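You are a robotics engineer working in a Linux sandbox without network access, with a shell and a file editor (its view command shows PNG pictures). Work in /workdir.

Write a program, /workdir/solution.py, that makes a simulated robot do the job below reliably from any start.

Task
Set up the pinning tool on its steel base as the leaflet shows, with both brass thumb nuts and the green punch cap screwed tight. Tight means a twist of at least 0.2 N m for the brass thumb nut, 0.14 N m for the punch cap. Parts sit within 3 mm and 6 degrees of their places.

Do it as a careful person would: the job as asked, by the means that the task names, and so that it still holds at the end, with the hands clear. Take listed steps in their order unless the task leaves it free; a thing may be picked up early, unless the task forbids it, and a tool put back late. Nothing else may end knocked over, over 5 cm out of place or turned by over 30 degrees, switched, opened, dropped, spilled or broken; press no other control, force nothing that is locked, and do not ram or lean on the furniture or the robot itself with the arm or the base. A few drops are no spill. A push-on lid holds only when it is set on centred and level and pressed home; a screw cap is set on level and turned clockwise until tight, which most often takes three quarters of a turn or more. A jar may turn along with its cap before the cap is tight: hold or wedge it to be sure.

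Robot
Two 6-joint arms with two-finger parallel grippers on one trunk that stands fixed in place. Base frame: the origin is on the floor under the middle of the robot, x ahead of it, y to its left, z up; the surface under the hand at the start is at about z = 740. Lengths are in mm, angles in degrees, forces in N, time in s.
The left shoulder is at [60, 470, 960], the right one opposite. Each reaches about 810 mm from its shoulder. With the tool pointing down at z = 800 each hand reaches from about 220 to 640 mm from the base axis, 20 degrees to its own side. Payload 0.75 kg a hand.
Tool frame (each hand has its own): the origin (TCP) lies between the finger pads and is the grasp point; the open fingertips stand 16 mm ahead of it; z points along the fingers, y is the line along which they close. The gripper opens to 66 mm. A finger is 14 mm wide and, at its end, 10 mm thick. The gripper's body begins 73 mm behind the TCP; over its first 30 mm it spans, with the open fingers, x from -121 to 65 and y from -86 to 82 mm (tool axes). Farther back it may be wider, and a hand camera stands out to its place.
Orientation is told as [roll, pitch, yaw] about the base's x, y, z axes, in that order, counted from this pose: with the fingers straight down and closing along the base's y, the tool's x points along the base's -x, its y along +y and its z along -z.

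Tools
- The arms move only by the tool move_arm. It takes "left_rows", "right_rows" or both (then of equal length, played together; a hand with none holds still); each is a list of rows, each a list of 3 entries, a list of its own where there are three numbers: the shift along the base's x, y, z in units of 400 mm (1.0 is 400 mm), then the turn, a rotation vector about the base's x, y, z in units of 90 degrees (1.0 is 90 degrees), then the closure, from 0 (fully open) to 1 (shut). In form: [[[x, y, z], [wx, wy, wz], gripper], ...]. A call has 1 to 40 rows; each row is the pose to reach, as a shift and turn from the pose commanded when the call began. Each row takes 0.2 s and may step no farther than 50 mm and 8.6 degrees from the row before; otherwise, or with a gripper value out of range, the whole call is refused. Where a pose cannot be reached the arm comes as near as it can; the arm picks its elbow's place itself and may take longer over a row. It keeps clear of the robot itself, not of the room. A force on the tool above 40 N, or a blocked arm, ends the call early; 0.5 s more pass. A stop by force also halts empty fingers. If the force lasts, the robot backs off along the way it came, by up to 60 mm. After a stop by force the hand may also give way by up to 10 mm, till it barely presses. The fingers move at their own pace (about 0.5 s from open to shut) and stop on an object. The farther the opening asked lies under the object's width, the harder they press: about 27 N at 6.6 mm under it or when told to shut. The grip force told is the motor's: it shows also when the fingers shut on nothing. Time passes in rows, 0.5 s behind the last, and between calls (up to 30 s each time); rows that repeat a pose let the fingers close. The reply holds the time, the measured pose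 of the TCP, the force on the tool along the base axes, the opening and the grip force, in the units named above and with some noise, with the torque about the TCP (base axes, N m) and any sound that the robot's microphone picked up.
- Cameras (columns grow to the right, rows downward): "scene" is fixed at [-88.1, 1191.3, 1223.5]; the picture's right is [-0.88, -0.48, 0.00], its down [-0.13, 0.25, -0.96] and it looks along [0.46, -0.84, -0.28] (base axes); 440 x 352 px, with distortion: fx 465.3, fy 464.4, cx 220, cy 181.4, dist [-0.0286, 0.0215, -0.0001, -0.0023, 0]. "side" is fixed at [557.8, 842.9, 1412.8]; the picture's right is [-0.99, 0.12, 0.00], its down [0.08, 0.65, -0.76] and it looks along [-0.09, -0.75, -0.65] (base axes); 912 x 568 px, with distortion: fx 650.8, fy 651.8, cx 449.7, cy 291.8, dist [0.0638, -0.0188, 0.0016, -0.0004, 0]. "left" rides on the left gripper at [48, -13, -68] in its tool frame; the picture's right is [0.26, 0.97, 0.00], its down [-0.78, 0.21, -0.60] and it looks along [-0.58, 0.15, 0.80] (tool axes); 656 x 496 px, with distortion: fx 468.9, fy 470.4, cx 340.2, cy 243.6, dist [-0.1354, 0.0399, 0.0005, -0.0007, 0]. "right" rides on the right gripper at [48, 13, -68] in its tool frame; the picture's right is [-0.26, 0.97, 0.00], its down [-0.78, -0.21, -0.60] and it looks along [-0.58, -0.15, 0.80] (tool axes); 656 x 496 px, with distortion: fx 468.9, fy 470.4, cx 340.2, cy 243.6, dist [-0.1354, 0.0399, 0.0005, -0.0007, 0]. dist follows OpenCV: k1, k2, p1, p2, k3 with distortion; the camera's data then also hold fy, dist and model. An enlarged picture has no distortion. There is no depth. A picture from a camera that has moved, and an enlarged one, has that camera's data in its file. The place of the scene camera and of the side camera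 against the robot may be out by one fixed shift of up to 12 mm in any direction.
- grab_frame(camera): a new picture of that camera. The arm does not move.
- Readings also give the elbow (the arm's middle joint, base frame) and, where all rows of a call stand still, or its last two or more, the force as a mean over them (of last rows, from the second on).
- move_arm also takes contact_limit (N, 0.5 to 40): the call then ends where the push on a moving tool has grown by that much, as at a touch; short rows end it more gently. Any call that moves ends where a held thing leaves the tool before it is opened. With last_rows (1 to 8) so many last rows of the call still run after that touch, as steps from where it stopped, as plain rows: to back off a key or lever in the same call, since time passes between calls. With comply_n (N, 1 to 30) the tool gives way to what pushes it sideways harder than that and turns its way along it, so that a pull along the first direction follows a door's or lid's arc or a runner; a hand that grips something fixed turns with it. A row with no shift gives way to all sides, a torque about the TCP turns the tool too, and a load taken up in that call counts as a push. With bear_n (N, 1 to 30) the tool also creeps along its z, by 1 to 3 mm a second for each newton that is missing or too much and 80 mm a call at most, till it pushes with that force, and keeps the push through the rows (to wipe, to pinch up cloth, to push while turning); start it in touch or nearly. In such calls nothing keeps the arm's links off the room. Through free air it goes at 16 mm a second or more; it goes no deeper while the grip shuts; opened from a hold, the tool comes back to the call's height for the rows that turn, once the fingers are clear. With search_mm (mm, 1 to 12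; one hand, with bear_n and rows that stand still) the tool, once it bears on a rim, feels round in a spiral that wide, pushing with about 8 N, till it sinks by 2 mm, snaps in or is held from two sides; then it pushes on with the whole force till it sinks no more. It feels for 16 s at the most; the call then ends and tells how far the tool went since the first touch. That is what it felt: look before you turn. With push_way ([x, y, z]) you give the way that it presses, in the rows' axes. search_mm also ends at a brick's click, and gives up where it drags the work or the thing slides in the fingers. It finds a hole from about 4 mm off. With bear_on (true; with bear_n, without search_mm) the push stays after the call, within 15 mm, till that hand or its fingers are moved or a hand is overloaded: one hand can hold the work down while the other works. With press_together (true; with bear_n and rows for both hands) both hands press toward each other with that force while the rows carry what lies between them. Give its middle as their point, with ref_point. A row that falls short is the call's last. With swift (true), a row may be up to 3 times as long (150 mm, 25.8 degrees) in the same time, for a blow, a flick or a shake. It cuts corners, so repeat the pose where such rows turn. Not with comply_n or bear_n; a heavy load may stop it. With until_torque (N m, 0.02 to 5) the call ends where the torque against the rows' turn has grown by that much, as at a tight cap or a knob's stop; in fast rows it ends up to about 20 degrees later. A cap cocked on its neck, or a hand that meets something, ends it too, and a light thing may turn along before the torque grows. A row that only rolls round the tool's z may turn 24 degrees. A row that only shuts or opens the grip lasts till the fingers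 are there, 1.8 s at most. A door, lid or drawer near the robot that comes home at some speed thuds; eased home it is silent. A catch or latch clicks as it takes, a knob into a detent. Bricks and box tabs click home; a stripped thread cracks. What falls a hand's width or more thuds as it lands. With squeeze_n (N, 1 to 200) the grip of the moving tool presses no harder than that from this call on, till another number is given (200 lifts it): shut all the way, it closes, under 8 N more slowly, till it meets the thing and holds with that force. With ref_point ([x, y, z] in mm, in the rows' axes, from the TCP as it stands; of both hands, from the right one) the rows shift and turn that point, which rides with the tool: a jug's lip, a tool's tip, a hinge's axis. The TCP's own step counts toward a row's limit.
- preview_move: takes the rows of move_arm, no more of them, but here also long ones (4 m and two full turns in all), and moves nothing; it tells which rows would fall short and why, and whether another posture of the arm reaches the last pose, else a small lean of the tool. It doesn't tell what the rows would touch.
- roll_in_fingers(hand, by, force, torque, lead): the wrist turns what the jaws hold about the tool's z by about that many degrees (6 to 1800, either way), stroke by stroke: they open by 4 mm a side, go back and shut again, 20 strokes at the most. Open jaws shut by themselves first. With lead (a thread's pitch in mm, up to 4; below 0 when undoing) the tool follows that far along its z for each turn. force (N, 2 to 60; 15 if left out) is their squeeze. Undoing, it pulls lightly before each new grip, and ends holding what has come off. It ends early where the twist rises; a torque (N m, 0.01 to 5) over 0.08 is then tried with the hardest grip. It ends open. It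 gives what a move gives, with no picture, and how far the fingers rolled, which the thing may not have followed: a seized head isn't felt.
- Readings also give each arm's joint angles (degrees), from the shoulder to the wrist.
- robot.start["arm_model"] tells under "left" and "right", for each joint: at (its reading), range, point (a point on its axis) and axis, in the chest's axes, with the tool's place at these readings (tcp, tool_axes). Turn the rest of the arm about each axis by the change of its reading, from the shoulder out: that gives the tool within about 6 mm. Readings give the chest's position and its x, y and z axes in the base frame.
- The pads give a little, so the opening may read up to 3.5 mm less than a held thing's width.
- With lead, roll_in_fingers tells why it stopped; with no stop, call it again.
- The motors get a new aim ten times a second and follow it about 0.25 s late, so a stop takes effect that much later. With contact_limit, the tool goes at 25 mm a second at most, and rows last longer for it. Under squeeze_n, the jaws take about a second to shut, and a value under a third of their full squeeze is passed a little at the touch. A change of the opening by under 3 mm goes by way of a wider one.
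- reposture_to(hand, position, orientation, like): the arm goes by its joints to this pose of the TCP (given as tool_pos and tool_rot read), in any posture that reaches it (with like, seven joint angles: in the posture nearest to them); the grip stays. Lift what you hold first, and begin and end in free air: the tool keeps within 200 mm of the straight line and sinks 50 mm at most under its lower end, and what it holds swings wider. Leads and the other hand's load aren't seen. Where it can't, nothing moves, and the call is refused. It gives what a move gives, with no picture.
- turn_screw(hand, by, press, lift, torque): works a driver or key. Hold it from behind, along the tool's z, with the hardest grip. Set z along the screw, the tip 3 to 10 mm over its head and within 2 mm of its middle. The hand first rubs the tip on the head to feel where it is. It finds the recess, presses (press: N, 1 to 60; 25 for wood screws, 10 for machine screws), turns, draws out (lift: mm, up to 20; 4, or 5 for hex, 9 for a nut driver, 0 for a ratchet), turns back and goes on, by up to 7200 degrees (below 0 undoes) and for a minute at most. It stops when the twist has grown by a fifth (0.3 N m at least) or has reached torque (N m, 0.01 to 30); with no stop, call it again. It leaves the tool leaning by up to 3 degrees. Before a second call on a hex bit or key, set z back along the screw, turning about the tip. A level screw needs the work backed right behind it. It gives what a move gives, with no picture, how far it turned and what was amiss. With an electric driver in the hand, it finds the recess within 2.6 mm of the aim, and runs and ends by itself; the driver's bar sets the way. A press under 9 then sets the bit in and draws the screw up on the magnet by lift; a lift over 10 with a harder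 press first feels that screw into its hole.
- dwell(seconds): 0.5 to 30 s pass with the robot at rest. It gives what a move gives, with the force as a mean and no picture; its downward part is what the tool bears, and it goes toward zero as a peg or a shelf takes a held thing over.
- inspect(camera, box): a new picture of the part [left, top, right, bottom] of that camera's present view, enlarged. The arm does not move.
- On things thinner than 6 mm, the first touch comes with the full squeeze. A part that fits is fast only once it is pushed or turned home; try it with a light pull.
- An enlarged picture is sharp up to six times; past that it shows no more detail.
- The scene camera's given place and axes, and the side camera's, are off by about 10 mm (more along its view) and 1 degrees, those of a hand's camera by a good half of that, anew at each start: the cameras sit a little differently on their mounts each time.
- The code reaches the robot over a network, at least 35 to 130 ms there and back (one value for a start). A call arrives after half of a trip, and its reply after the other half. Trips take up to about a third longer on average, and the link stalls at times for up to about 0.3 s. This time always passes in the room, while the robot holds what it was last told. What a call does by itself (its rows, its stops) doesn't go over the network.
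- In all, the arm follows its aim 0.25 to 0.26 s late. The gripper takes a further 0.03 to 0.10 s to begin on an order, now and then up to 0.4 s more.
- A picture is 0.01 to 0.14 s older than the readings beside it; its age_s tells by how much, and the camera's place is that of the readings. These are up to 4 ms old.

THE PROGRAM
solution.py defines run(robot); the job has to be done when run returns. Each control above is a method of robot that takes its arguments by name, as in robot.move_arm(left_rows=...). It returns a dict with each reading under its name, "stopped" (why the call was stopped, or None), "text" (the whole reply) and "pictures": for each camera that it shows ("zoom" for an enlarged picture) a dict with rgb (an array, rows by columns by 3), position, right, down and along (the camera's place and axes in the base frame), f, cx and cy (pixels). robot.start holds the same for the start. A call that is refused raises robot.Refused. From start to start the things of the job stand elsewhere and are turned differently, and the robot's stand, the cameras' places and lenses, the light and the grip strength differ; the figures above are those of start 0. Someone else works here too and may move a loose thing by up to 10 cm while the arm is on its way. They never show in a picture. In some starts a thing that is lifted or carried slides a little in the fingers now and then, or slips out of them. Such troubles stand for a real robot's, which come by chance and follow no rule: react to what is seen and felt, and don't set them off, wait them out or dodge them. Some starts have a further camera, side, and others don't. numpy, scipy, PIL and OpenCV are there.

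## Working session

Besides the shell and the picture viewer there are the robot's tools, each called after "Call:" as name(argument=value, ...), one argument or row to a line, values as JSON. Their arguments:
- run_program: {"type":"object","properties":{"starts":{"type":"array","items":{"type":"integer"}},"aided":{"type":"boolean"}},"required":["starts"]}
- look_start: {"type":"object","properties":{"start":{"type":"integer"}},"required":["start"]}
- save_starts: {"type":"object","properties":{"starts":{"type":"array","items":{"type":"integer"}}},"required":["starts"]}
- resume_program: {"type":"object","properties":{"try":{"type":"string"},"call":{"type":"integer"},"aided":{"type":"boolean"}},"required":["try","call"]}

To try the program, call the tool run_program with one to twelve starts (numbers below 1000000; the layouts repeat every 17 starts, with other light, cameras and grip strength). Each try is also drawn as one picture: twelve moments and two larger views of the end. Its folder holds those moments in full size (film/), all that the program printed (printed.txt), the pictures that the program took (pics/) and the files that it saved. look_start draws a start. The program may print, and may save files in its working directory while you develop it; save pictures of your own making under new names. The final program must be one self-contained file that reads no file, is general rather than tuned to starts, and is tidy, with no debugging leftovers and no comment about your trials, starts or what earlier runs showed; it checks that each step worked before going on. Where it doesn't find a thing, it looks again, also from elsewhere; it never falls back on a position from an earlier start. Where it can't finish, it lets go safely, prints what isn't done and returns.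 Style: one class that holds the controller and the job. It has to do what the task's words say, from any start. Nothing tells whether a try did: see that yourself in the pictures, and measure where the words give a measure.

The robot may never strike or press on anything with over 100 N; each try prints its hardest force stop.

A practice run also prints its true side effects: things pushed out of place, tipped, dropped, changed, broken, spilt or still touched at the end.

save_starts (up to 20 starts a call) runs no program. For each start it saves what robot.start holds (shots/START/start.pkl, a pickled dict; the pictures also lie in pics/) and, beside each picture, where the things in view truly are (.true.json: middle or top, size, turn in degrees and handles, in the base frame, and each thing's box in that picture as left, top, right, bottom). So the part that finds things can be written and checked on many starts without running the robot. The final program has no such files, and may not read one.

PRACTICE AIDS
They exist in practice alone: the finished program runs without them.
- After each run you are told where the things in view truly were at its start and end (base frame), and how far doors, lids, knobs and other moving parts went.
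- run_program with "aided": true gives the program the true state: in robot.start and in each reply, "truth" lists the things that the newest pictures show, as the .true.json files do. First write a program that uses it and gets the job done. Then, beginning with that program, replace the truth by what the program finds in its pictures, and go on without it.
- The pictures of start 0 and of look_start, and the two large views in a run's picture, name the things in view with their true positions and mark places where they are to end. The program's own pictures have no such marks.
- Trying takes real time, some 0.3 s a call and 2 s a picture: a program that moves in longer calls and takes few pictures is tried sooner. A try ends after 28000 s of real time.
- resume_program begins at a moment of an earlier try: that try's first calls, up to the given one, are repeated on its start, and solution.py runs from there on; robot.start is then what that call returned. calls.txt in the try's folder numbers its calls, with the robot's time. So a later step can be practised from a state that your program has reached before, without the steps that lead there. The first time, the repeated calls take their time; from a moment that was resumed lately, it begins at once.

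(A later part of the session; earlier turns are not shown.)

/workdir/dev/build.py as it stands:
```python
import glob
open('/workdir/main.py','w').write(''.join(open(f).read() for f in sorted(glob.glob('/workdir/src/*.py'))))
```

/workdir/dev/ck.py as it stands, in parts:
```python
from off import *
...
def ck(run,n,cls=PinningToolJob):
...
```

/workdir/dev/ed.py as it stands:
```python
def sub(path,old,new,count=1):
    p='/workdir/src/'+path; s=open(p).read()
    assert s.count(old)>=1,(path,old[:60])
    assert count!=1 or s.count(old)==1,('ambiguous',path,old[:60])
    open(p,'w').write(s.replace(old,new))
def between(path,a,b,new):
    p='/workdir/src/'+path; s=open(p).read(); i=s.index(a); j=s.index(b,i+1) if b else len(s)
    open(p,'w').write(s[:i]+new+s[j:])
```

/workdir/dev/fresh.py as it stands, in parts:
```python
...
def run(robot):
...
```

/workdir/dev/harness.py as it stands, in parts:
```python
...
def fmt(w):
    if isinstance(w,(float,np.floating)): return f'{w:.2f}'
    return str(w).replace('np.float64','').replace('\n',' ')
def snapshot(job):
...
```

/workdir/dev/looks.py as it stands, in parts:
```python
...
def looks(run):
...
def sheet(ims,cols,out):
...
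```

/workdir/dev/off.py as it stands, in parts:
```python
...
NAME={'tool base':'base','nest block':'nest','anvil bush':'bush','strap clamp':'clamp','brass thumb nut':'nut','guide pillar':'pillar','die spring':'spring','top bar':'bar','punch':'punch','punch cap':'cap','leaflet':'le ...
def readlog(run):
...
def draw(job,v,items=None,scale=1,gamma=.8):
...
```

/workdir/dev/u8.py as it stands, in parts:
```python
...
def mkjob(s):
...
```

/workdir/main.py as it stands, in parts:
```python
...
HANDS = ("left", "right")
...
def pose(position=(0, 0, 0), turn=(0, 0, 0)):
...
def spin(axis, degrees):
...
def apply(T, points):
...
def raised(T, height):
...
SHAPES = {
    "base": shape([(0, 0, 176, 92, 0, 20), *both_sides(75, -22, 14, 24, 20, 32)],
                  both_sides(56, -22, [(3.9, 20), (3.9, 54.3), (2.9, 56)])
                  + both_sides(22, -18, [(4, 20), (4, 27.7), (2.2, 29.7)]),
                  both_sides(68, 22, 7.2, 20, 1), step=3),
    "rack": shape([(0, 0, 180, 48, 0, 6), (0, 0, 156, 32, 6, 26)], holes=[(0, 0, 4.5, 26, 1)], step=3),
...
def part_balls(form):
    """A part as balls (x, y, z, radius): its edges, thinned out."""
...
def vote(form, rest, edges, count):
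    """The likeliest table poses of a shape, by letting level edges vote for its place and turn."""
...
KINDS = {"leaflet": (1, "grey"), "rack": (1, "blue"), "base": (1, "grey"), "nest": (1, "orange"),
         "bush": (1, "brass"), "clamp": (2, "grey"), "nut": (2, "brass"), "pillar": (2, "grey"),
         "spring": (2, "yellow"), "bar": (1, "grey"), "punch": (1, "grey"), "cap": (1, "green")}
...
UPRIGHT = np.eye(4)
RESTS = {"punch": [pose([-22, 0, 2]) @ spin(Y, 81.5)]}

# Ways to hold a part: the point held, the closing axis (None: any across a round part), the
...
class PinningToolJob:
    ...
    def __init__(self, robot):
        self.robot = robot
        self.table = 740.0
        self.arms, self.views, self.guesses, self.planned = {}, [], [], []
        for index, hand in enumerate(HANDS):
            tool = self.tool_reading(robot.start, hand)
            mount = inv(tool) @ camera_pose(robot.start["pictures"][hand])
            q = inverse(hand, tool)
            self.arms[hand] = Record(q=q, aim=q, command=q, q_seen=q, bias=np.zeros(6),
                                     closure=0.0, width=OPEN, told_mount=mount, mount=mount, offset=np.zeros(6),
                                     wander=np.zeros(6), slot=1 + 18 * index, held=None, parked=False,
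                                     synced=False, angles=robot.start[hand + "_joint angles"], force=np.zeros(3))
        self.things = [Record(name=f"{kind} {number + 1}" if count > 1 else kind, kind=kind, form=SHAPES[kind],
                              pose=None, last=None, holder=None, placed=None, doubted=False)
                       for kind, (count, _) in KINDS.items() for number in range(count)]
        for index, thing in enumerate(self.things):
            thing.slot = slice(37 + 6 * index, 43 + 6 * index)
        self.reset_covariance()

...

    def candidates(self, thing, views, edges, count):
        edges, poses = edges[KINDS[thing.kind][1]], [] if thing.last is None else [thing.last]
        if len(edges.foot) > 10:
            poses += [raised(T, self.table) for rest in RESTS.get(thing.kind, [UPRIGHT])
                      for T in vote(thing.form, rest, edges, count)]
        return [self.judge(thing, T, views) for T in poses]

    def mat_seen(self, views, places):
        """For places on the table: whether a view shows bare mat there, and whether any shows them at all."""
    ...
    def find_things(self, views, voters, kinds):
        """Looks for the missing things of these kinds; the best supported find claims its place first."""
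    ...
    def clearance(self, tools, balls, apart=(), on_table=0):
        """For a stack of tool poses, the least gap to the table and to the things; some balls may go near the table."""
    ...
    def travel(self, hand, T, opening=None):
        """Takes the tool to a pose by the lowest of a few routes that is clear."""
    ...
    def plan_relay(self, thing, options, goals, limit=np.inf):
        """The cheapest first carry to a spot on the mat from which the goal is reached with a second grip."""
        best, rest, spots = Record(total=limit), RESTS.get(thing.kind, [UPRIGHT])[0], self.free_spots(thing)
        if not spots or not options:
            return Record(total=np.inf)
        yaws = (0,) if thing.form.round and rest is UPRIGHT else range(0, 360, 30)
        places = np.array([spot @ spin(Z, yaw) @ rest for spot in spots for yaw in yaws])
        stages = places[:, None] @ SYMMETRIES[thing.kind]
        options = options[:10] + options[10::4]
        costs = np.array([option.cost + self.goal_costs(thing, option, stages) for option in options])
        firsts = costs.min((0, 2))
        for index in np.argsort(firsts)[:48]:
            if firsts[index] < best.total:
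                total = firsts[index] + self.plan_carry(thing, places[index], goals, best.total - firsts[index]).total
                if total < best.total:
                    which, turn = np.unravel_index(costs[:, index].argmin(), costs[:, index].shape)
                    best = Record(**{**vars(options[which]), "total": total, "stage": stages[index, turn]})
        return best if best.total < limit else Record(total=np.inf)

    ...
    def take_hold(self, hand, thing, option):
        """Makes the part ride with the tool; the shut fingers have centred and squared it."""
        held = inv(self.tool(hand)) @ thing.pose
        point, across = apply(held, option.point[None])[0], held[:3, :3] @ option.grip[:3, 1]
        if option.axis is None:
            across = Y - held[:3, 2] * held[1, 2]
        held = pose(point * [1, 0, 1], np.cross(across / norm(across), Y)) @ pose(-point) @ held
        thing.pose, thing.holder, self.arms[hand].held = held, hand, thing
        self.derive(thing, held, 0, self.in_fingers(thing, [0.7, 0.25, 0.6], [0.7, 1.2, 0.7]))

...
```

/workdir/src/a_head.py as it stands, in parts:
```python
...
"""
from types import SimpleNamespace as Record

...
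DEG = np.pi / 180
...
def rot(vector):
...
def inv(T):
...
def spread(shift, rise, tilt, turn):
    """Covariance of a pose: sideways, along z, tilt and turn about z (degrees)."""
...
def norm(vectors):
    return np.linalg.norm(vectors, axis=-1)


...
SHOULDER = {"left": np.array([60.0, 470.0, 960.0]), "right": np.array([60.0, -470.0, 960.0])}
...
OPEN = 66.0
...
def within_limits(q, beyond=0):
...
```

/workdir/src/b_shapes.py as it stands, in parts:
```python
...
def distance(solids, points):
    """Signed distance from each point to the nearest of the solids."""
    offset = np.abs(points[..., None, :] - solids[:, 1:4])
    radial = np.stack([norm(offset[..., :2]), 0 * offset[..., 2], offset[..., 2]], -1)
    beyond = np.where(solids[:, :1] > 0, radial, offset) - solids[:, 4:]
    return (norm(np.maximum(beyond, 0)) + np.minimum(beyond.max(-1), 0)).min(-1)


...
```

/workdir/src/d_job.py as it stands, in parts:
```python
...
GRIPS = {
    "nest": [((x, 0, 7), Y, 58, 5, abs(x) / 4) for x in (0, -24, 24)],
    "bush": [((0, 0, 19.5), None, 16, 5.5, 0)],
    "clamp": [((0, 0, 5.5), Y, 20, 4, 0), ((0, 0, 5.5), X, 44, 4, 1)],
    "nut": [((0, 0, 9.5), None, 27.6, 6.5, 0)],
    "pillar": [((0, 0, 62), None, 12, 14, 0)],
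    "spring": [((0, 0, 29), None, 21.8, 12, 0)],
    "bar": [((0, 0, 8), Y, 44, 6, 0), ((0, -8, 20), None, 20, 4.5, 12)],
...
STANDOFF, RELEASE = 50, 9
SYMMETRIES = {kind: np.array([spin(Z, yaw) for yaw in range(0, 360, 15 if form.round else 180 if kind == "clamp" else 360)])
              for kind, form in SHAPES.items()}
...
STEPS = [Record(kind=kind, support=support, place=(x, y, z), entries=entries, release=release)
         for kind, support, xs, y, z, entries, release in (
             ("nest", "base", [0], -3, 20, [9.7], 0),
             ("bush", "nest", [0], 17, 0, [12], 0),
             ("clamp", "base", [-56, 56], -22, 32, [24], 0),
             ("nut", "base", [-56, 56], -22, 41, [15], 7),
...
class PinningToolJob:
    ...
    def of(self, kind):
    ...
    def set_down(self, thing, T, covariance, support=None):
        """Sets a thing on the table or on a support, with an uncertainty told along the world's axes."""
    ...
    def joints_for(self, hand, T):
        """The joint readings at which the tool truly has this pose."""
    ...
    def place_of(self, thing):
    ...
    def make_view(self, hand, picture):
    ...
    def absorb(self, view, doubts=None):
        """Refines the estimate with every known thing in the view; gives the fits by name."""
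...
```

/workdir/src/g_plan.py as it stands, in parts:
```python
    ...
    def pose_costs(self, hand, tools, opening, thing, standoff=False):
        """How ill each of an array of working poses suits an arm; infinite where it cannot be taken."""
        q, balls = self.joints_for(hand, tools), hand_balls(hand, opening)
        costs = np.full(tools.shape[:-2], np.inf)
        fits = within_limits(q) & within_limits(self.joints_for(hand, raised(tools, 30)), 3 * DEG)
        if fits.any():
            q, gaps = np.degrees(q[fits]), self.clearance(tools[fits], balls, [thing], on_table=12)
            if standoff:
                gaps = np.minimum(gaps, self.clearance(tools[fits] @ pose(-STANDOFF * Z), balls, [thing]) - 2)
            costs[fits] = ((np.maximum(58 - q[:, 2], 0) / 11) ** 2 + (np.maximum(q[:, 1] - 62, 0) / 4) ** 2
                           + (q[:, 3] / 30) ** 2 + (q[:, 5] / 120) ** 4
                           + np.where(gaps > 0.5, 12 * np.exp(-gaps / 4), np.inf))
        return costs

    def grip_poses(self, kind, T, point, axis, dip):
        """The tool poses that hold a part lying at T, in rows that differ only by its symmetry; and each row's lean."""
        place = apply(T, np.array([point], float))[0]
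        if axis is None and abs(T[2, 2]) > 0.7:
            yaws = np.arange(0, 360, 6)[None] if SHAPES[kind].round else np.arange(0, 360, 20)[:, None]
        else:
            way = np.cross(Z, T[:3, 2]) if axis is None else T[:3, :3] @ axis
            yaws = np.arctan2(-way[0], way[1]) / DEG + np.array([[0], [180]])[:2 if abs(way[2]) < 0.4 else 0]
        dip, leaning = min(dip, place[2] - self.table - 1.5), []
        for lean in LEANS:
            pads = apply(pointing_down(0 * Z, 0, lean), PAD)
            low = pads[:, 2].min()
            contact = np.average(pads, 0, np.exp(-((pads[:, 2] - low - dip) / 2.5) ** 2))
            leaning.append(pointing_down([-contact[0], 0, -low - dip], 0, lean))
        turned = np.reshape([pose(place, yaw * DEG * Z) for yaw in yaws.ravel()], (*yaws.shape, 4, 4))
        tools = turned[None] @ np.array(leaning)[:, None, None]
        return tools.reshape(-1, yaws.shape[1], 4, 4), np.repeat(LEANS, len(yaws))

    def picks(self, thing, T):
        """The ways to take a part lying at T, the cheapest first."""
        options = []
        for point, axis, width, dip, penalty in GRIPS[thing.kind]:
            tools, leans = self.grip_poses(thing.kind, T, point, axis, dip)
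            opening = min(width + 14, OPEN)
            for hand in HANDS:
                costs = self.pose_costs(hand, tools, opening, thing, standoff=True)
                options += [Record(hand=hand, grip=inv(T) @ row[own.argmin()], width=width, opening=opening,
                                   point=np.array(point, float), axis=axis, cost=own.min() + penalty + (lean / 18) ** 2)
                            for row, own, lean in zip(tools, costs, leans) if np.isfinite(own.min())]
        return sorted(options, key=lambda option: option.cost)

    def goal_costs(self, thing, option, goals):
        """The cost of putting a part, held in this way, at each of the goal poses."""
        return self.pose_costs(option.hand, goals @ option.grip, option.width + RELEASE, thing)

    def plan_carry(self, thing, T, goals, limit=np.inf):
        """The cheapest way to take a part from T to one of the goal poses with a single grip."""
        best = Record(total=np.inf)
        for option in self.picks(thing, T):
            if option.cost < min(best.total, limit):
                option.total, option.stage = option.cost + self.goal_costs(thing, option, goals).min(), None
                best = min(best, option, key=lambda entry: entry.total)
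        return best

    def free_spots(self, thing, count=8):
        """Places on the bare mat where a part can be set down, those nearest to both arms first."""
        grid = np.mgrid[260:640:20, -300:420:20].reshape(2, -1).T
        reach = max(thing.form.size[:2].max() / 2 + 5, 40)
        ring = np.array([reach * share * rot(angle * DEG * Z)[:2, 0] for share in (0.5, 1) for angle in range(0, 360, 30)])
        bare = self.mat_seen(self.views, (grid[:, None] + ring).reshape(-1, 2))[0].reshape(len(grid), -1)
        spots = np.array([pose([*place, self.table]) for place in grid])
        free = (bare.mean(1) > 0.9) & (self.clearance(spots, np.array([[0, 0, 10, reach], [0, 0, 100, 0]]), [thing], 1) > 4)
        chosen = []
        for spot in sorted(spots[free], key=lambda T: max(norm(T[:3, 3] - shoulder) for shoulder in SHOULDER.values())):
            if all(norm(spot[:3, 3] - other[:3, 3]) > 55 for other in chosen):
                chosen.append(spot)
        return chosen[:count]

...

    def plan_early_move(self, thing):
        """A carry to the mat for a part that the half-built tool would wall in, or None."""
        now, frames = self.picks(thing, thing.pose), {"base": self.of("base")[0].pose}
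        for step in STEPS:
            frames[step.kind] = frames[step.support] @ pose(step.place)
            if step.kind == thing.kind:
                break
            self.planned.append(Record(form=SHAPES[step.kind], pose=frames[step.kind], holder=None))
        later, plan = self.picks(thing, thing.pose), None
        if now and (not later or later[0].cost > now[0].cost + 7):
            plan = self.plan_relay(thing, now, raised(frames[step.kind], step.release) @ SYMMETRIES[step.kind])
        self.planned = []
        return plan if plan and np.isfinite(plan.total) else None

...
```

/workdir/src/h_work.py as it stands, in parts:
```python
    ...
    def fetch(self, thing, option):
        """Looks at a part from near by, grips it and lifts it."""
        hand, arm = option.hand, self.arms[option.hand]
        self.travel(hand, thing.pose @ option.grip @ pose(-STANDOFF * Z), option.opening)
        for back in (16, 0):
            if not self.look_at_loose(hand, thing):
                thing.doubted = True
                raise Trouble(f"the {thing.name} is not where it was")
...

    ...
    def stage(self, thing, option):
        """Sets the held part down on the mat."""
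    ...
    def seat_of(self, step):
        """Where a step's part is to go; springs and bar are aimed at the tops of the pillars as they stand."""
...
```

```bash
cd /workdir/dev; python3 - <<'E'
from ed import *
sub('d_job.py','''RESTS = {"punch": [pose([-22, 0, 2]) @ spin(Y, 81.5)]}
''','''

def tipped(kind, axis, degrees):
    """The pose in which a part, tipped by this angle, rests on the table with its middle over the origin."""
    form, T = SHAPES[kind], spin(axis, degrees)
    return pose([*-apply(T, form.middle[None])[0, :2], -apply(T, form.edges[:, :3])[:, 2].min()]) @ T


# How a thing can rest on the table; the first way is the one in which it is laid out.
RESTS = {kind: [UPRIGHT] for kind in KINDS}
RESTS.update({kind: [tipped(kind, axis, degrees) for degrees in angles] for kind, axis, angles in (
    ("bush", Y, (0, 90)), ("clamp", X, (0, 90)), ("nut", Y, (0, 90, 180, 44)), ("pillar", Y, (90,)),
    ("spring", Y, (0, 90)), ("punch", Y, (81.5, 180)), ("cap", Y, (0, 90)))})
REVERSIBLE = ("bush", "pillar", "spring")
''')
sub('e_find.py','''    def candidates(self, thing, views, edges, count):
        edges, poses = edges[KINDS[thing.kind][1]], [] if thing.last is None else [thing.last]
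        if len(edges.foot) > 10:
            poses += [raised(T, self.table) for rest in RESTS.get(thing.kind, [UPRIGHT])
                      for T in vote(thing.form, rest, edges, count)]
''','''    def candidates(self, thing, views, edges, count):
        """Judged poses for a thing; one that has been seen before may have fallen over since."""
        edges, poses = edges[KINDS[thing.kind][1]], [] if thing.last is None else [thing.last]
        if len(edges.foot) > 10:
            poses += [raised(T, self.table) for rest in RESTS[thing.kind][:None if thing.handled else 1]
                      for T in vote(thing.form, rest, edges, count)]
''')
sub('e_find.py','one that has been seen before may have fallen over since','one that has been in a hand may have fallen over')
sub('d_job.py','placed=None, doubted=False)','placed=None, doubted=False, handled=False)')
sub('h_work.py','''thing.pose, thing.holder, self.arms[hand].held = held, hand, thing''','''thing.pose, thing.holder, thing.handled, self.arms[hand].held = held, hand, True, thing''')
sub('g_plan.py','RESTS.get(thing.kind, [UPRIGHT])[0]','RESTS[thing.kind][0]')
E
python3 build.py; python3 - <<'E'
from looks import *
from ck import ck
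import main
for k,v in RESTS.items(): print(k,[ (r[:3,3].round(1)) for r in v])
E=[e for e in looks('020_start1')]
print([e[0] for e in E][:30])
L=readlog('/workdir/runs/020_start1'); G=[d for d in L if d['name']=='grab_frame']; print(len(G),[d['n'] for d in G if 105<d['n']<140])
print(sorted(os.listdir('/workdir/runs/020_start1/pics'))[:10], len(os.listdir('/workdir/runs/020_start1/pics')))
E
```

```text
leaflet [array([0., 0., 0.])]
rack [array([0., 0., 0.])]
base [array([0., 0., 0.])]
nest [array([0., 0., 0.])]
bush [array([0., 0., 0.]), array([-12.,   0.,   8.])]
clamp [array([0., 0., 0.]), array([ 0. ,  4.5, 10. ])]
nut [array([-0.,  0.,  0.]), array([-7.5,  0. , 13.7]), array([ 0.,  0., 15.]), array([-5.2,  0. ,  5.6])]
pillar [array([-42.5,   0. ,   6. ])]
spring [array([0., 0., 0.]), array([-20. ,   0. ,  10.9])]
bar [array([0., 0., 0.])]
punch [array([-21.8,   0. ,   2.8]), array([ 0.,  0., 44.])]
cap [array([-0.,  0.,  0.]), array([-17.5,   0. ,  16. ])]
[72, 75, 82, 85, 93, 95, 98]
203 [110, 112, 114, 116, 118, 120, 122, 124, 126, 129, 131, 133, 135, 137, 139]
['000_left.json', '000_left.png', '000_right.json', '000_right.png', '000_scene.json', '000_scene.png', '000_side.json', '000_side.png', '005_left.json', '005_left.png'] 414
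```

```bash
cd /workdir/dev; grep -h TRUTH ../runs/020_start*/log.txt | grep -o "'punch', [^)]*" | sort | uniq -c | sort -rn | head -8; cat w1.py | head -40
```

```text
     13 'punch', [768.0, 359.0, 746.0], -121.0, 82, [735.0, 756.0]
     12 'punch', [376.0, 212.0, 746.0], 160.0, 82, [735.0, 756.0]
      7 'punch', [608.0, 67.0, 746.0], 46.0, 82, [735.0, 756.0]
      7 'punch', [466.0, 296.0, 746.0], -58.0, 82, [734.0, 757.0]
      6 'punch', [319.0, 357.0, 746.0], -1.0, 82, [734.0, 757.0]
      1 'punch', [438.0, -4.0, 870.0], -143.0, 1, [848.0, 892.0]
      1 'punch', [409.0, 75.0, 812.0], -37.0, 0, [790.0, 834.0]
      1 'punch', [408.0, 75.0, 812.0], -32.0, 0, [790.0, 834.0]
# offline survey replay: python w1.py runs/...
from off import *
import resource
cv2.setNumThreads(1)
VERB=int(__import__('os').environ.get('V',0))
class J(PinningToolJob):
    def log(s,*w):
        if VERB: print('  ',*[f'{x:.2f}' if isinstance(x,float) else x for x in w])
for run in sys.argv[1:]:
    job,V,truth=load(run,J); t0=time.process_time(); print(run,len(V))
    for h in HANDS:
        vs=[v for v in V if v.hand==h]; job.calibrate_mount([vs[i] for i in(0,3,5,7)])
        job.find_landmark(vs[::-1])
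    job.find_leaflet(V); job.interpret(V)
    print('missing',[t.name for t in job.things if t.pose is None],round(time.process_time()-t0,1),resource.getrusage(0).ru_maxrss//1000)
```

```bash
cd /workdir/dev; sed -i 's/(81.5, 180)/(82.2, 180)/' ../src/d_job.py; python3 build.py; cat >> ck.py <<'E'
def grabs(job,run,a,b):
    L=readlog(f'/workdir/runs/{run}'); fs=sorted((f for f in glob.glob(f'/workdir/runs/{run}/pics/*.png') if '/000_' not in f),key=lambda f:int(os.path.basename(f).split('_')[0]))
    k=len(fs)-sum(d['name']=='grab_frame' for d in L); V=[]
    for d in L[1:]:
        for h in HANDS:
            if h+'_width' in d and d['n']<=b: job.arms[h].width=d[h+'_width']
        if d['name']=='grab_frame':
            if a<=d['n']<=b:
                for c,p in d['pics'].items():
                    rgb=cv2.imread(fs[k])[...,::-1].copy(); v=job.make_view(c,dict(p,rgb=rgb)); v.rgb=rgb; v.n=d['n']; V.append(v)
            k+=1
    return V
class Loud(PinningToolJob):
    def log(s,*w): print('  ',*[f'{x:.2f}' if isinstance(x,float) else x for x in w])
E
python3 - <<'E'
from ck import *
from looks import sheet
job=ck('020_start1',105,Loud); t=job.of('bush')[0]
for x in job.things: x.handled=False
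t.last=job.place_of(t); t.pose=None; t.holder=None; job.arms['left'].held=None; t.handled=True
V=grabs(job,'020_start1',106,125)
for i in range(len(V)):
    job.absorb(V[i])
    if i and t.pose is None:
        t0=time.time(); job.find_things(V[:i+1],V[i-1:i+1],['bush']); print(i,time.time()-t0)
print(t.pose)
sheet([draw(job,v,None,.75) for v in V[:6]],3,'/tmp/m.png')
E
```

```text
   find bush [626.23 329.39] 0.70 0.98 2
1 0.6701445579528809
[[ -0.     0.98  -0.2  626.08]
 [ -0.    -0.2   -0.98 329.38]
 [ -1.     0.     0.   747.64]
 [  0.     0.     0.     1.  ]]
```

View /tmp/m.png

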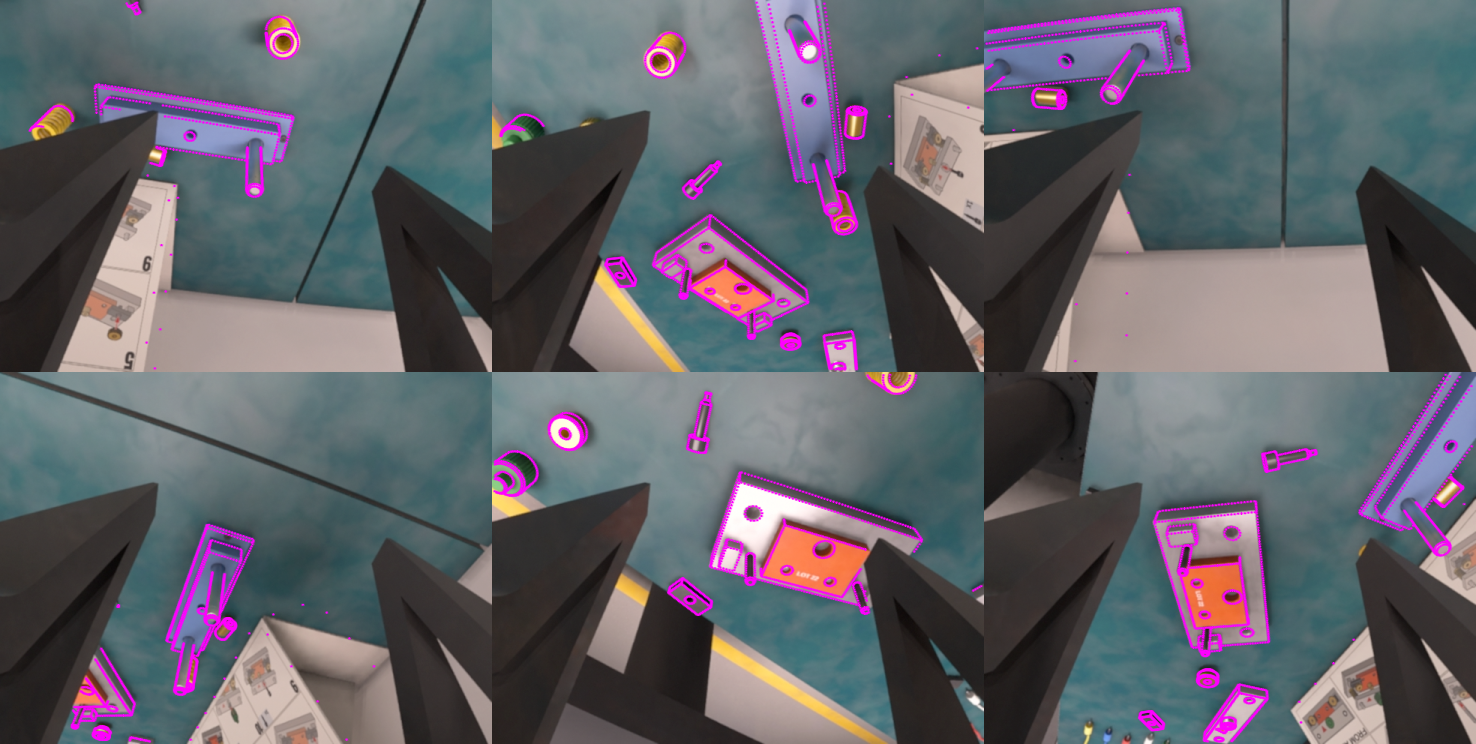

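```bash
cd /workdir/dev; python3 - <<'E'
from ed import *
sub('d_job.py','''    "bush": [((0, 0, 19.5), None, 16, 5.5, 0)],''','''    "bush": [((0, 0, 19.5), None, 16, 5.5, 0), ((0, 0, 12), None, 16, 3, 4), ((0, 0, 12), Z, 24, 3, 4)],''')
sub('d_job.py','''    "pillar": [((0, 0, 62), None, 12, 14, 0)],
    "spring": [((0, 0, 29), None, 21.8, 12, 0)],''','''    "pillar": [((0, 0, 62), None, 12, 14, 0), ((0, 0, 76), None, 12, 8, 4)],
    "spring": [((0, 0, 29), None, 21.8, 12, 0), ((0, 0, 33), None, 21.8, 4, 4)],''')
sub('g_plan.py','''        fits = within_limits(q) & within_limits(self.joints_for(hand, raised(tools, 30)), 3 * DEG)
''','''        fits = within_limits(q) & within_limits(self.joints_for(hand, raised(tools, 30)), 3 * DEG)
        if standoff:
            fits &= within_limits(self.joints_for(hand, tools @ pose(-STANDOFF * Z)), 2 * DEG)
''')
sub('g_plan.py','abs(T[2, 2]) > 0.7:','abs(T[2, 2]) > 0.9:')
between('g_plan.py','    def picks(','    def goal_costs','''    def picks(self, thing, T):
        """The ways to take a part lying at T, the cheapest first; with both ends alike, either may become its top."""
        options, flips = [], [UPRIGHT]
        if thing.kind in REVERSIBLE and T[2, 2] < 0.5:
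            flips.append(pose(2 * thing.form.middle) @ spin(Y, 180))
        for flip, (point, axis, width, dip, penalty) in product(flips, GRIPS[thing.kind]):
            tools, leans = self.grip_poses(thing.kind, T @ flip, point, axis, dip)
            opening = min(width + 14, OPEN)
            for hand in HANDS:
                costs = self.pose_costs(hand, tools, opening, thing, standoff=True)
                options += [Record(hand=hand, flip=flip, grip=inv(T @ flip) @ row[own.argmin()], point=np.array(point),
                                   axis=axis, width=width, opening=opening, cost=own.min() + penalty + (lean / 18) ** 2)
                            for row, own, lean in zip(tools, costs, leans) if np.isfinite(own.min())]
        return sorted(options, key=lambda option: option.cost)

''')
between('g_plan.py','    def free_spots(','    def plan_early_move','''    def free_spots(self, thing):
        """Places on the bare mat where a part can be set down, those nearest to both arms first."""
        grid = np.mgrid[260:640:20, -300:500:20].reshape(2, -1).T
        reach = max(thing.form.radius, 40)
        ring = np.array([reach * share * rot(angle * DEG * Z)[:2, 0] for share in (0.5, 1) for angle in range(0, 360, 30)])
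        bare = self.mat_seen(self.views, (grid[:, None] + ring).reshape(-1, 2))[0].reshape(len(grid), -1)
        spots = np.array([pose([*place, self.table]) for place in grid])
        free = (bare.mean(1) > 0.9) & (self.clearance(spots, np.array([[0, 0, 10, reach], [0, 0, 100, 0]]), [thing], 1) > 4)
        chosen = []
        for spot in sorted(spots[free], key=lambda T: max(norm(T[:3, 3] - shoulder) for shoulder in SHOULDER.values())):
            if all(norm(spot[:3, 3] - other[:3, 3]) > 55 for other in chosen):
                chosen.append(spot)
        return chosen

    def free_places(self, thing, rests):
        """Poses in which a part can be set down on the bare mat."""
        lies = [spin(Z, yaw) @ rest for rest in rests
                for yaw in range(0, 360, 360 if thing.form.round and rest[2, 2] > 0.9 else 30)]
        return np.reshape([spot @ lie for spot in self.free_spots(thing) for lie in lies], (-1, 4, 4))

    def plan_relay(self, thing, options, goals, limit=np.inf):
        """The cheapest first carry to a spot on the mat from which the goal is reached with a second grip."""
        first, *others = RESTS[thing.kind][:2]
        places = self.free_places(thing, [first] + [rest for rest in others if rest[2, 2] > thing.pose[2, 2] - 0.5])
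        best, options = Record(total=limit), options[:10] + options[10::len(options) // 20 + 1]
        if not len(places) or not options:
            return Record(total=np.inf)
        stages = places[:, None] @ SYMMETRIES[thing.kind]
        costs = np.array([option.cost + self.goal_costs(thing, option, stages) for option in options])
        firsts = costs.min((0, 2))
        for number, index in enumerate(np.argsort(firsts)):
            if firsts[index] < best.total and (number < 60 or best.total == limit):
                total = firsts[index] + self.plan_carry(thing, places[index], goals, best.total - firsts[index]).total
                if total < best.total:
                    which, turn = np.unravel_index(costs[:, index].argmin(), costs[:, index].shape)
                    best = Record(**{**vars(options[which]), "total": total, "stage": stages[index, turn]})
        return best if best.total < limit else Record(total=np.inf)

    def plan(self, thing, goals):
        """The next carry on a part's way to its goal: with one grip, or by way of the mat where that is easier."""
        best, options = self.plan_carry(thing, thing.pose, goals), self.picks(thing, thing.pose)
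        if best.total > 15:
            best = min(best, self.plan_relay(thing, options, goals, best.total - 7), key=lambda entry: entry.total)
        if not np.isfinite(best.total):
            homes = self.free_places(thing, RESTS[thing.kind][:1])[::3]
            best = self.plan_relay(thing, options, (homes[:, None] @ SYMMETRIES[thing.kind]).reshape(-1, 4, 4))
        return best

''')
sub('a_head.py','from types import','from itertools import product\nfrom types import')
sub('h_work.py','''        hand, arm = option.hand, self.arms[option.hand]
        self.travel(hand, thing.pose @ option.grip @ pose(-STANDOFF''','''        hand, arm = option.hand, self.arms[option.hand]
        self.set_down(thing, thing.pose @ option.flip, spread(0, 0, 0, 0), thing)
        self.travel(hand, thing.pose @ option.grip @ pose(-STANDOFF''')
E
python3 build.py; cat >> ck.py <<'E'
def desc(job,t,p):
    if not p or not np.isfinite(getattr(p,'total',0)): return 'X'
    return f"{p.hand[0]}{np.degrees(np.arccos(-(t.pose@p.flip@p.grip)[2,2])):.0f}{'' if p.axis is None else 'e'}:{p.cost:.0f}/{getattr(p,'total',0):.0f}{'' if getattr(p,'stage',None) is None else '>'+str(p.stage[:2,3].astype(int))+'t%d'%round(np.degrees(np.arccos(np.clip(p.stage[2,2],-1,1))))}"
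E
python3 - <<'E'
from ck import *
job=ck('020_start0',35); t=job.of('punch')[0]; t0=time.time()
print(len(job.free_spots(t)),desc(job,t,job.plan_early_move(t)),time.time()-t0)
job=ck('020_start1',105); t=job.of('bush')[0]; t.holder=None; job.arms['left'].held=None
t.pose=pose([626.08,329.38,747.64])@spin(Z,-101.5)@spin(Y,90); t0=time.time()
print([desc(job,t,p) for p in job.picks(t,t.pose)])
goals=job.seat_of(STEPS[1])@SYMMETRIES['bush']; print(desc(job,t,job.plan(t,goals)),time.time()-t0)
E
```

```text
23 l36:6/17>[540 438]t82 15.967396974563599
['l0e:16/0', 'l0e:16/0']
l0e:16/34>[360 108]t90 62.65201187133789
```

```bash
cd /workdir/dev; python3 - <<'E' 2>&1 | head -40 | cut -c1-160
from ck import *
import cProfile,pstats
job=ck('020_start1',105); t=job.of('bush')[0]; t.holder=None; job.arms['left'].held=None
t.pose=pose([626.08,329.38,747.64])@spin(Z,-101.5)@spin(Y,90); t0=time.time()
goals=job.seat_of(STEPS[1])@SYMMETRIES['bush']
cProfile.run('job.plan(t,goals)','/tmp/prof'); pstats.Stats('/tmp/prof').sort_stats('cumtime').print_stats(22)
E
```

```text
Mon Dec 21 12:29:20 2026    /tmp/prof

         15434989 function calls (15433999 primitive calls) in 79.350 seconds

   Ordered by: cumulative time
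   List reduced from 175 to 22 due to restriction <22>

   ncalls  tottime  percall  cumtime  percall filename:lineno(function)
        1    0.000    0.000   79.350   79.350 {built-in method builtins.exec}
        1    0.000    0.000   79.350   79.350 <string>:1(<module>)
        1    0.000    0.000   79.350   79.350 /workdir/main.py:1349(plan)
        1    0.003    0.003   78.882   78.882 /workdir/main.py:1331(plan_relay)
       61    0.207    0.003   77.735    1.274 /workdir/main.py:1302(plan_carry)
    16302    1.292    0.000   72.454    0.004 /workdir/main.py:1249(pose_costs)
    15558    0.270    0.000   59.057    0.004 /workdir/main.py:1298(goal_costs)
     9367    5.986    0.001   55.429    0.006 /workdir/main.py:1169(clearance)
    94472   10.649    0.000   30.283    0.000 /workdir/main.py:274(distance)
       62    0.433    0.007   19.191    0.310 /workdir/main.py:1283(picks)
   440604    1.210    0.000   15.462    0.000 /workdir/main.py:74(norm)
  1058591   15.385    0.000   15.385    0.000 {method 'reduce' of 'numpy.ufunc' objects}
    33348    0.549    0.000   11.622    0.000 /workdir/main.py:658(joints_for)
    33348    4.799    0.000   11.073    0.000 /workdir/main.py:108(inverse)
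   263443    5.197    0.000    6.470    0.000 /workdir/main.py:51(apply)
   103959    0.189    0.000    5.633    0.000 {method 'max' of 'numpy.ndarray' objects}
   110892    0.263    0.000    5.529    0.000 /workdir/main.py:47(inv)
      372    0.380    0.001    4.153    0.011 /workdir/main.py:1265(grip_poses)
```

```bash
cd /workdir/dev; python3 - <<'E'
from ed import *
between('g_plan.py','    def plan_carry(','    def free_spots','''    def plan_carry(self, thing, T, goals, limit=np.inf, memo=None):
        """The cheapest way to take a part from T to one of the goal poses with a single grip."""
        best, memo = Record(total=np.inf), {} if memo is None else memo
        for option in self.picks(thing, T):
            if option.cost < min(best.total, limit):
                key = (option.hand, *option.grip[2 if thing.form.round else slice(3)].round(2).ravel())
                if key not in memo:
                    memo[key] = self.goal_costs(thing, option, goals).min()
                option.total, option.stage = option.cost + memo[key], None
                best = min(best, option, key=lambda entry: entry.total)
        return best

''')
sub('g_plan.py','''        firsts = costs.min((0, 2))
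''','''        firsts, memo = costs.min((0, 2)), {}
''')
sub('g_plan.py','''                total = firsts[index] + self.plan_carry(thing, places[index], goals, best.total - firsts[index]).total
''','''                total = firsts[index]
                total += self.plan_carry(thing, places[index], goals, best.total - total, memo).total
''')
sub('g_plan.py','number < 60','number < 40')
sub('a_head.py','''    return np.linalg.norm(vectors, axis=-1)''','''    return np.sqrt(np.einsum("...i,...i", vectors, vectors))''')
sub('b_shapes.py','''    offset = np.abs(points[..., None, :] - solids[:, 1:4])
    radial = np.stack([norm(offset[..., :2]), 0 * offset[..., 2], offset[..., 2]], -1)
    beyond = np.where(solids[:, :1] > 0, radial, offset) - solids[:, 4:]
    return (norm(np.maximum(beyond, 0)) + np.minimum(beyond.max(-1), 0)).min(-1)
''','''    nearest = np.inf
    for is_round, *middle, length, width, height in solids:
        x, y, z = np.moveaxis(np.abs(points - middle), -1, 0)
        beyond = np.array([np.hypot(x, y) - length, z - height] if is_round else [x - length, y - width, z - height])
        outside = np.sqrt(np.square(np.maximum(beyond, 0)).sum(0))
        nearest = np.minimum(nearest, outside + np.minimum(beyond.max(0), 0))
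    return nearest
''')
E
python3 build.py; python3 - <<'E' 2>&1 | head -30 | cut -c1-160
from ck import *
import cProfile,pstats
job=ck('020_start1',105); t=job.of('bush')[0]; t.holder=None; job.arms['left'].held=None
t.pose=pose([626.08,329.38,747.64])@spin(Z,-101.5)@spin(Y,90); t0=time.time()
goals=job.seat_of(STEPS[1])@SYMMETRIES['bush']
cProfile.run('print(desc(job,t,job.plan(t,goals)))','/tmp/prof'); pstats.Stats('/tmp/prof').sort_stats('cumtime').print_stats(14)
E
```

```text
l0e:16/34>[354  49]t90
Mon Dec 21 12:30:03 2026    /tmp/prof

         2476850 function calls (2475858 primitive calls) in 9.941 seconds

   Ordered by: cumulative time
   List reduced from 209 to 14 due to restriction <14>

   ncalls  tottime  percall  cumtime  percall filename:lineno(function)
        1    0.000    0.000    9.941    9.941 {built-in method builtins.exec}
        1    0.000    0.000    9.941    9.941 <string>:1(<module>)
        1    0.000    0.000    9.940    9.940 /workdir/main.py:1356(plan)
        1    0.003    0.003    9.525    9.525 /workdir/main.py:1337(plan_relay)
       41    0.077    0.002    8.775    0.214 /workdir/main.py:1305(plan_carry)
       42    0.227    0.005    8.232    0.196 /workdir/main.py:1286(picks)
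      712    0.088    0.000    6.014    0.008 /workdir/main.py:1252(pose_costs)
      760    0.452    0.001    5.081    0.007 /workdir/main.py:1172(clearance)
     6015    2.016    0.000    2.974    0.000 /workdir/main.py:274(distance)
      252    0.211    0.001    2.370    0.009 /workdir/main.py:1268(grip_poses)
    12600    0.171    0.000    1.176    0.000 /workdir/main.py:138(pointing_down)
    40961    0.207    0.000    0.967    0.000 /workdir/main.py:29(pose)
   123845    0.939    0.000    0.939    0.000 {method 'reduce' of 'numpy.ufunc' objects}
      208    0.006    0.000    0.890    0.004 /workdir/main.py:1301(goal_costs)
```

```bash
cd /workdir/dev; cat > y1.py <<'E'
# random drops: is there a plan?
from u8 import mkjob
from ck import *
rng=np.random.default_rng(int(sys.argv[1]))
def chain_plan(job,t,goals):
    out=[]
    for _ in range(5):
        p=job.plan(t,goals); out.append(desc(job,t,p))
        if not np.isfinite(p.total) or p.stage is None: break
        t.pose=p.stage
    return ' '.join(out)
for s in map(int,sys.argv[2:]):
    job=mkjob(s); t0=time.time(); print('layout',s,end=': ')
    for t in job.things[3:]:
        p=job.plan_early_move(t)
        if p: print('EARLY',t.name,desc(job,t,p),end='; '); t.pose=p.stage
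    print()
    for st in STEPS:
        kind=st.kind; goal=job.of(st.support)[0].pose@pose(st.place); goals=raised(goal,st.release)@SYMMETRIES[kind]
        th=[t for t in job.of(kind) if not t.placed]; P=[job.plan_carry(t,t.pose,goals) for t in th]; t=th[np.argmin([p.total for p in P])]
        home=t.pose; normal=chain_plan(job,t,goals)
        if 'X' in normal: print('   NORMAL FAILS',kind,normal)
        rests=[r for r in RESTS[kind] if r[2,2]<.9]
        if rests and kind!='clamp':
            while True:
                rest=rests[rng.integers(len(rests))]
                T=pose([*(home[:2,3]+rng.normal(0,40 if kind=='pillar' else 22,2)),740])@spin(Z,rng.uniform(0,360))@rest
                b=part_balls(t.form); b[:,3]=0; b=np.vstack([b,[0,0,0,-100]])
                if job.clearance(T[None],b,[t],len(b)-1)[0]>1: break
            t.pose=T; r=chain_plan(job,t,goals); print('  ','FAIL' if 'X' in r else 'ok',kind,T[:2,3].round(),'t%d'%round(np.degrees(np.arccos(T[2,2]))),r,flush=True)
        t.pose=goal; t.placed=True
    print('  ',round(time.time()-t0),'s')
E
cd /workdir; (OMP_NUM_THREADS=1 timeout 560 python3 dev/y1.py 1 0 1 2 3 > /tmp/ya.txt 2>&1 &) ; OMP_NUM_THREADS=1 timeout 560 python3 dev/y1.py 2 4 5 6 7 > /tmp/yb.txt 2>&1; sleep 5; cat /tmp/ya.txt /tmp/yb.txt
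```

```text
layout 0: EARLY punch l40:6/17>[510 441]t82; 
   ok bush [400.  55.] t90 l24:5/21
   ok nut [415. 249.] t44 l4:1/5
   ok nut [726. 363.] t44 l32:10/20
   ok pillar [636. 418.] t90 l20:3/12>[457 360]t90 l24:2/8
   ok pillar [558. 203.] t90 l28:4/13
   ok spring [439. 213.] t90 l24:3/10
   ok spring [716. 449.] t90 l40:9/15
   ok punch [525. 430.] t180 l44:10/27>[438 390]t82 l8:0/9
   ok cap [449. 331.] t90 l20:2/9
   136 s
layout 1: 
   ok bush [613. 356.] t90 l4e:12/30>[446 490]t90 l32:4/18
   ok nut [377. 386.] t44 l4:2/4
   ok nut [476. -13.] t44 r16:1/9
   ok pillar [522. 384.] t90 l20:8/14
   FAIL pillar [549. 268.] t90 X
   ok spring [500. 410.] t90 l20:3/9
   ok spring [600. 248.] t90 l4:3/15>[397 430]t90 l40:5/12
   ok punch [485. 308.] t180 l0:0/17>[379 459]t180 l44:9/24>[458 370]t82 l8:0/8
   ok cap [345. 372.] t90 l12:2/11
   255 s
layout 2: EARLY cap r20:2/3>[ 579 -300]t0; 
   ok bush [346.  35.] t90 l24:3/20
   ok nut [413. 239.] t90 l12:4/14
   FAIL nut [587.  67.] t90 X
   FAIL pillar [521. 183.] t90 X
   ok pillar [541.  93.] t90 l32:6/13
   ok spring [512. 167.] t90 l24:5/12
   ok spring [359. 278.] t90 l32:4/13
layout 4: 
   ok bush [345. 326.] t90 l28:3/17
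   ok nut [333. 221.] t180 l40:5/20>[326 183]t90 l28:4/11
   ok nut [529. 190.] t90 l24:3/8
   ok pillar [533. 405.] t90 l20:6/15
   ok pillar [444. 151.] t90 l16:2/8
   ok spring [402. 467.] t90 l32:4/12
   ok spring [582. 330.] t90 l20:10/18
   ok punch [369. 208.] t180 l0:0/18>[380 460]t180 l44:9/26>[401 220]t82 l12:1/9
   ok cap [700. 371.] t90 l40:11/20>[395 211]t90 l20:2/9
   307 s
layout 5: 
   ok bush [472. 319.] t90 l20:4/22
   ok nut [357. 301.] t180 l36:4/18>[443 306]t90 l20:2/9
   ok nut [422. 247.] t44 l8:2/3
   ok pillar [553. 198.] t90 l12:5/13
   FAIL pillar [669. 473.] t90 X
   ok spring [503. 468.] t90 l20:1/10
   ok spring [475. 262.] t90 l0:0/13>[402 450]t90 l40:5/13
```

```bash
cd /workdir; for r in 0 3 4 6; do grep -B40 "^[0-9]* seat " runs/020_start$r/log.txt | grep "look\|seated\|^[0-9]* seat " | awk '/seat /{print a; print b; print ""} /look/{a=b;b=$0}' | sed -e "s/np.float64//g" -e "s/[()']//g" | awk 'NF' | paste - - | cut -c1-230 | head -14; echo; done | head -44
```

```text
68 look {nest: 0.81, bar: 0.79, clamp 1: 0.82, bush: 0.89}	71 look {nest: 0.77, base: 0.68, bar: 0.71, bush: 0.82}
94 look {bush: 0.87, base: 0.87, bar: 0.8, nest: 0.84}	97 look {bush: 0.88, base: 0.98, bar: 0.78, nest: 0.86}
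122 look {clamp 1: 0.88, base: 0.89, punch: 0.31}	125 look {clamp 1: 0.87, base: 0.85, nest: 0.92, punch: 0.28}
150 look {clamp 2: 0.84, base: 0.95, cap: 0.78, spring 2: 0.92}	153 look {clamp 2: 0.88, base: 0.88, clamp 1: 0.79, cap: 0.79, spring 2: 0.91}
176 look {nut 2: 0.72, base: 0.83, clamp 1: 0.77, bush: 0.89}	179 look {nut 2: 0.76, base: 0.79, clamp 1: 0.76, bush: 0.85}
297 look {nut 1: 0.8, base: 0.86, bar: 0.8, clamp 2: 0.78, punch: 0.37, bush: 0.89}	300 look {nut 1: 0.78, base: 0.84, nest: 0.86, clamp 2: 0.76, punch: 0.26, bush: 0.91}
428 look {pillar 2: 0.76, base: 0.99, rack: 0.62, bush: 0.86}	431 look {pillar 2: 0.7, base: 0.99, nest: 0.89, spring 2: 0.9, bush: 0.9}
449 look {pillar 1: 0.68, base: 0.98, punch: 0.42}	452 look {pillar 1: 0.69, base: 0.97, punch: 0.39}
473 look {spring 2: 0.82, base: 0.98, pillar 2: 0.62, cap: 0.67, punch: 0.35}	476 look {spring 2: 0.82, base: 0.99, pillar 2: 0.85, cap: 0.69, punch: 0.38}
507 look {spring 1: 0.76, bar: 0.8, pillar 1: 0.81, punch: 0.42}	510 look {spring 1: 0.77, bar: 0.83, pillar 1: 0.79, punch: 0.4}
540 look {bar: 0.7}	545 look {bar: 0.68, spring 2: 0.71}

100 look {nest: 0.86}	103 look {nest: 0.86, base: 0.85}
127 look {bush: 0.89, base: 0.88, nest: 0.9}	130 look {bush: 0.86, base: 0.92, nest: 0.89}
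154 look {clamp 2: 0.86, base: 0.96, rack: 0.63}	157 look {clamp 2: 0.88, base: 0.99}
188 look {clamp 1: 0.94, base: 0.85, rack: 0.78, nest: 0.85, pillar 1: 0.66, spring 1: 0.89}	193 look {clamp 1: 0.91, base: 0.84, rack: 0.84, nest: 0.9, pillar 1: 0.79, spring 1: 0.86, spring 2: 0.87, bush: 0.89}
221 look {nut 1: 0.76, base: 0.94, clamp 2: 0.93}	224 look {nut 1: 0.75, base: 0.98, clamp 2: 0.97}
340 look {nut 2: 0.81, base: 0.93, clamp 1: 0.98, clamp 2: 0.88, nut 1: 0.84}	343 look {nut 2: 0.79, base: 0.91, clamp 1: 0.97, clamp 2: 0.87, nut 1: 0.78}
454 look {pillar 1: 0.9, base: 0.97}	459 look {pillar 1: 0.88, base: 0.96, nut 1: 0.8}
487 look {pillar 2: 0.85, base: 0.95, nest: 0.96, nut 2: 0.79, bush: 0.85}	490 look {pillar 2: 0.85, base: 0.96, nest: 0.96, nut 2: 0.8, bush: 0.91}
510 look {spring 1: 0.81, base: 0.97, pillar 1: 0.76}	515 look {spring 1: 0.82, base: 0.86, pillar 1: 0.89}
539 look {spring 2: 0.86, base: 0.99, pillar 2: 0.74, bush: 0.77}	542 look {spring 2: 0.87, base: 0.99, pillar 2: 0.83, bush: 0.78}
603 look {bar: 0.66, rack: 0.67}	610 look {bar: 0.67, nut 1: 0.81, nut 2: 0.86}
631 look {punch: 0.66}	634 look {punch: 0.66, bar: 0.88}
659 look {cap: 0.71, bar: 0.66, nest: 0.94, pillar 1: 0.79}	662 look {cap: 0.72, bar: 0.65, nest: 0.97, pillar 1: 0.77}
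659 look {cap: 0.71, bar: 0.66, nest: 0.94, pillar 1: 0.79}	662 look {cap: 0.72, bar: 0.65, nest: 0.97, pillar 1: 0.77}

87 look {nest: 0.85, bar: 0.76, clamp 1: 0.8, clamp 2: 0.87}	90 look {nest: 0.85, base: 0.94, bar: 0.7, clamp 1: 0.81}
111 look {bush: 0.87, base: 0.85, nest: 0.84, clamp 1: 0.71}	115 look {bush: 0.88, base: 0.88, nest: 0.86, clamp 1: 0.77}
136 look {clamp 1: 0.87, base: 0.89, bar: 0.71}	139 look {clamp 1: 0.86, base: 0.93, bar: 0.66}
160 look {clamp 2: 0.92, base: 0.86, rack: 0.9, nest: 0.94, pillar 1: 0.8, punch: 0.6, spring 2: 0.8, nut 2: 0.8, bush: 0.86}	164 look {clamp 2: 0.91, base: 0.77, rack: 0.89, nest: 0.93, punch: 0.61, spring 2: 0.8, nut 2: 0.82, bu
188 look {nut 2: 0.73, base: 0.89, bar: 0.72, clamp 1: 0.86}	191 look {nut 2: 0.76, base: 0.97, bar: 0.71, clamp 1: 0.82}
316 look {nut 1: 0.74, base: 0.88, nest: 0.83, clamp 1: 0.46, clamp 2: 0.95, punch: 0.54, nut 2: 0.79, bush: 0.97}	319 look {nut 1: 0.76, base: 0.88, nest: 0.87, clamp 1: 0.41, clamp 2: 0.91, punch: 0.61, nut 2: 0.79, bush: 0.88}
439 look {pillar 1: 0.74, bar: 0.69}	442 look {pillar 1: 0.73, base: 0.88, bar: 0.66}
464 look {pillar 2: 0.78, base: 0.98, nest: 0.95, bush: 0.85}	467 look {pillar 2: 0.76, base: 0.96, nest: 0.96, bush: 0.9}
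487 look {spring 2: 0.76, bar: 0.75, pillar 1: 0.68}	490 look {spring 2: 0.76, bar: 0.75, pillar 1: 0.82}
512 look {spring 1: 0.82, base: 0.99, pillar 2: 0.67}	515 look {spring 1: 0.82, base: 0.99, pillar 2: 0.82, bush: 0.81}
543 look {bar: 0.75, nut 1: 0.83}	548 look {bar: 0.75}
570 look {punch: 0.6}	573 look {punch: 0.68, bar: 0.88, pillar 2: 0.78}
596 look {cap: 0.65, bar: 0.87, punch: 0.58, nut 2: 0.83}	599 look {cap: 0.62, bar: 0.81, clamp 1: 0.49, nut 2: 0.83}
596 look {cap: 0.65, bar: 0.87, punch: 0.58, nut 2: 0.83}	599 look {cap: 0.62, bar: 0.81, clamp 1: 0.49, nut 2: 0.83}

48 look {nest: 0.9, base: 0.89, clamp 2: 0.77}	51 look {nest: 0.91, base: 0.89, clamp 2: 0.71}
69 look {bush: 0.89, base: 0.83, nest: 0.94}	72 look {bush: 0.91, base: 0.88, nest: 0.9}
```

```bash
cd /workdir/dev; cat > jumps.py <<'E'
from off import *
for run in sorted(sum((glob.glob(f'/workdir/runs/{a}_start*') for a in sys.argv[1:]),[])):
    L=readlog(run); seen={}; out=[]; held=None; tool={}
    for d in L:
        c=d.get('ctl')
        if c: held=c['held']; tool=(c['hand'][0],d[c['hand']+'_tool_pos'])
        T=d.get('truth')
        if not T: continue
        for t in T:
            nm=t['name']; p=np.array(t['centre']); old=seen.setdefault(nm,[])
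            if old and min(norm(p-o[0]) for o in old)>12 and p[2]<770 and not(held and held.startswith(NAME.get(nm,'-'))):
                same=[np.array(u['centre']) for u in T if u['name']==nm]
                gone=[o for o in old if min(norm(o[0]-s) for s in same)>12 and norm(o[0]-p)<115 and abs(o[0][2]-p[2])<3 and d['n']-o[1]<200]
                if gone and len(old)>=KINDS.get(NAME.get(nm),(1,))[0]: out.append(f"{nm} {gone[-1][0].astype(int)}@{gone[-1][1]}->{p.astype(int)}@{d['n']} t={d.get('t')} {tool}")
            old[:]=[o for o in old if norm(o[0]-p)>12]+[(p,d['n'])]
    print(run[-12:],*out,sep='\n   ')
E
python3 jumps.py 020 | cut -c1-200
```

```text
s/020_start0
s/020_start1
s/020_start2
s/020_start3
s/020_start4
s/020_start5
s/020_start6
s/020_start7
```

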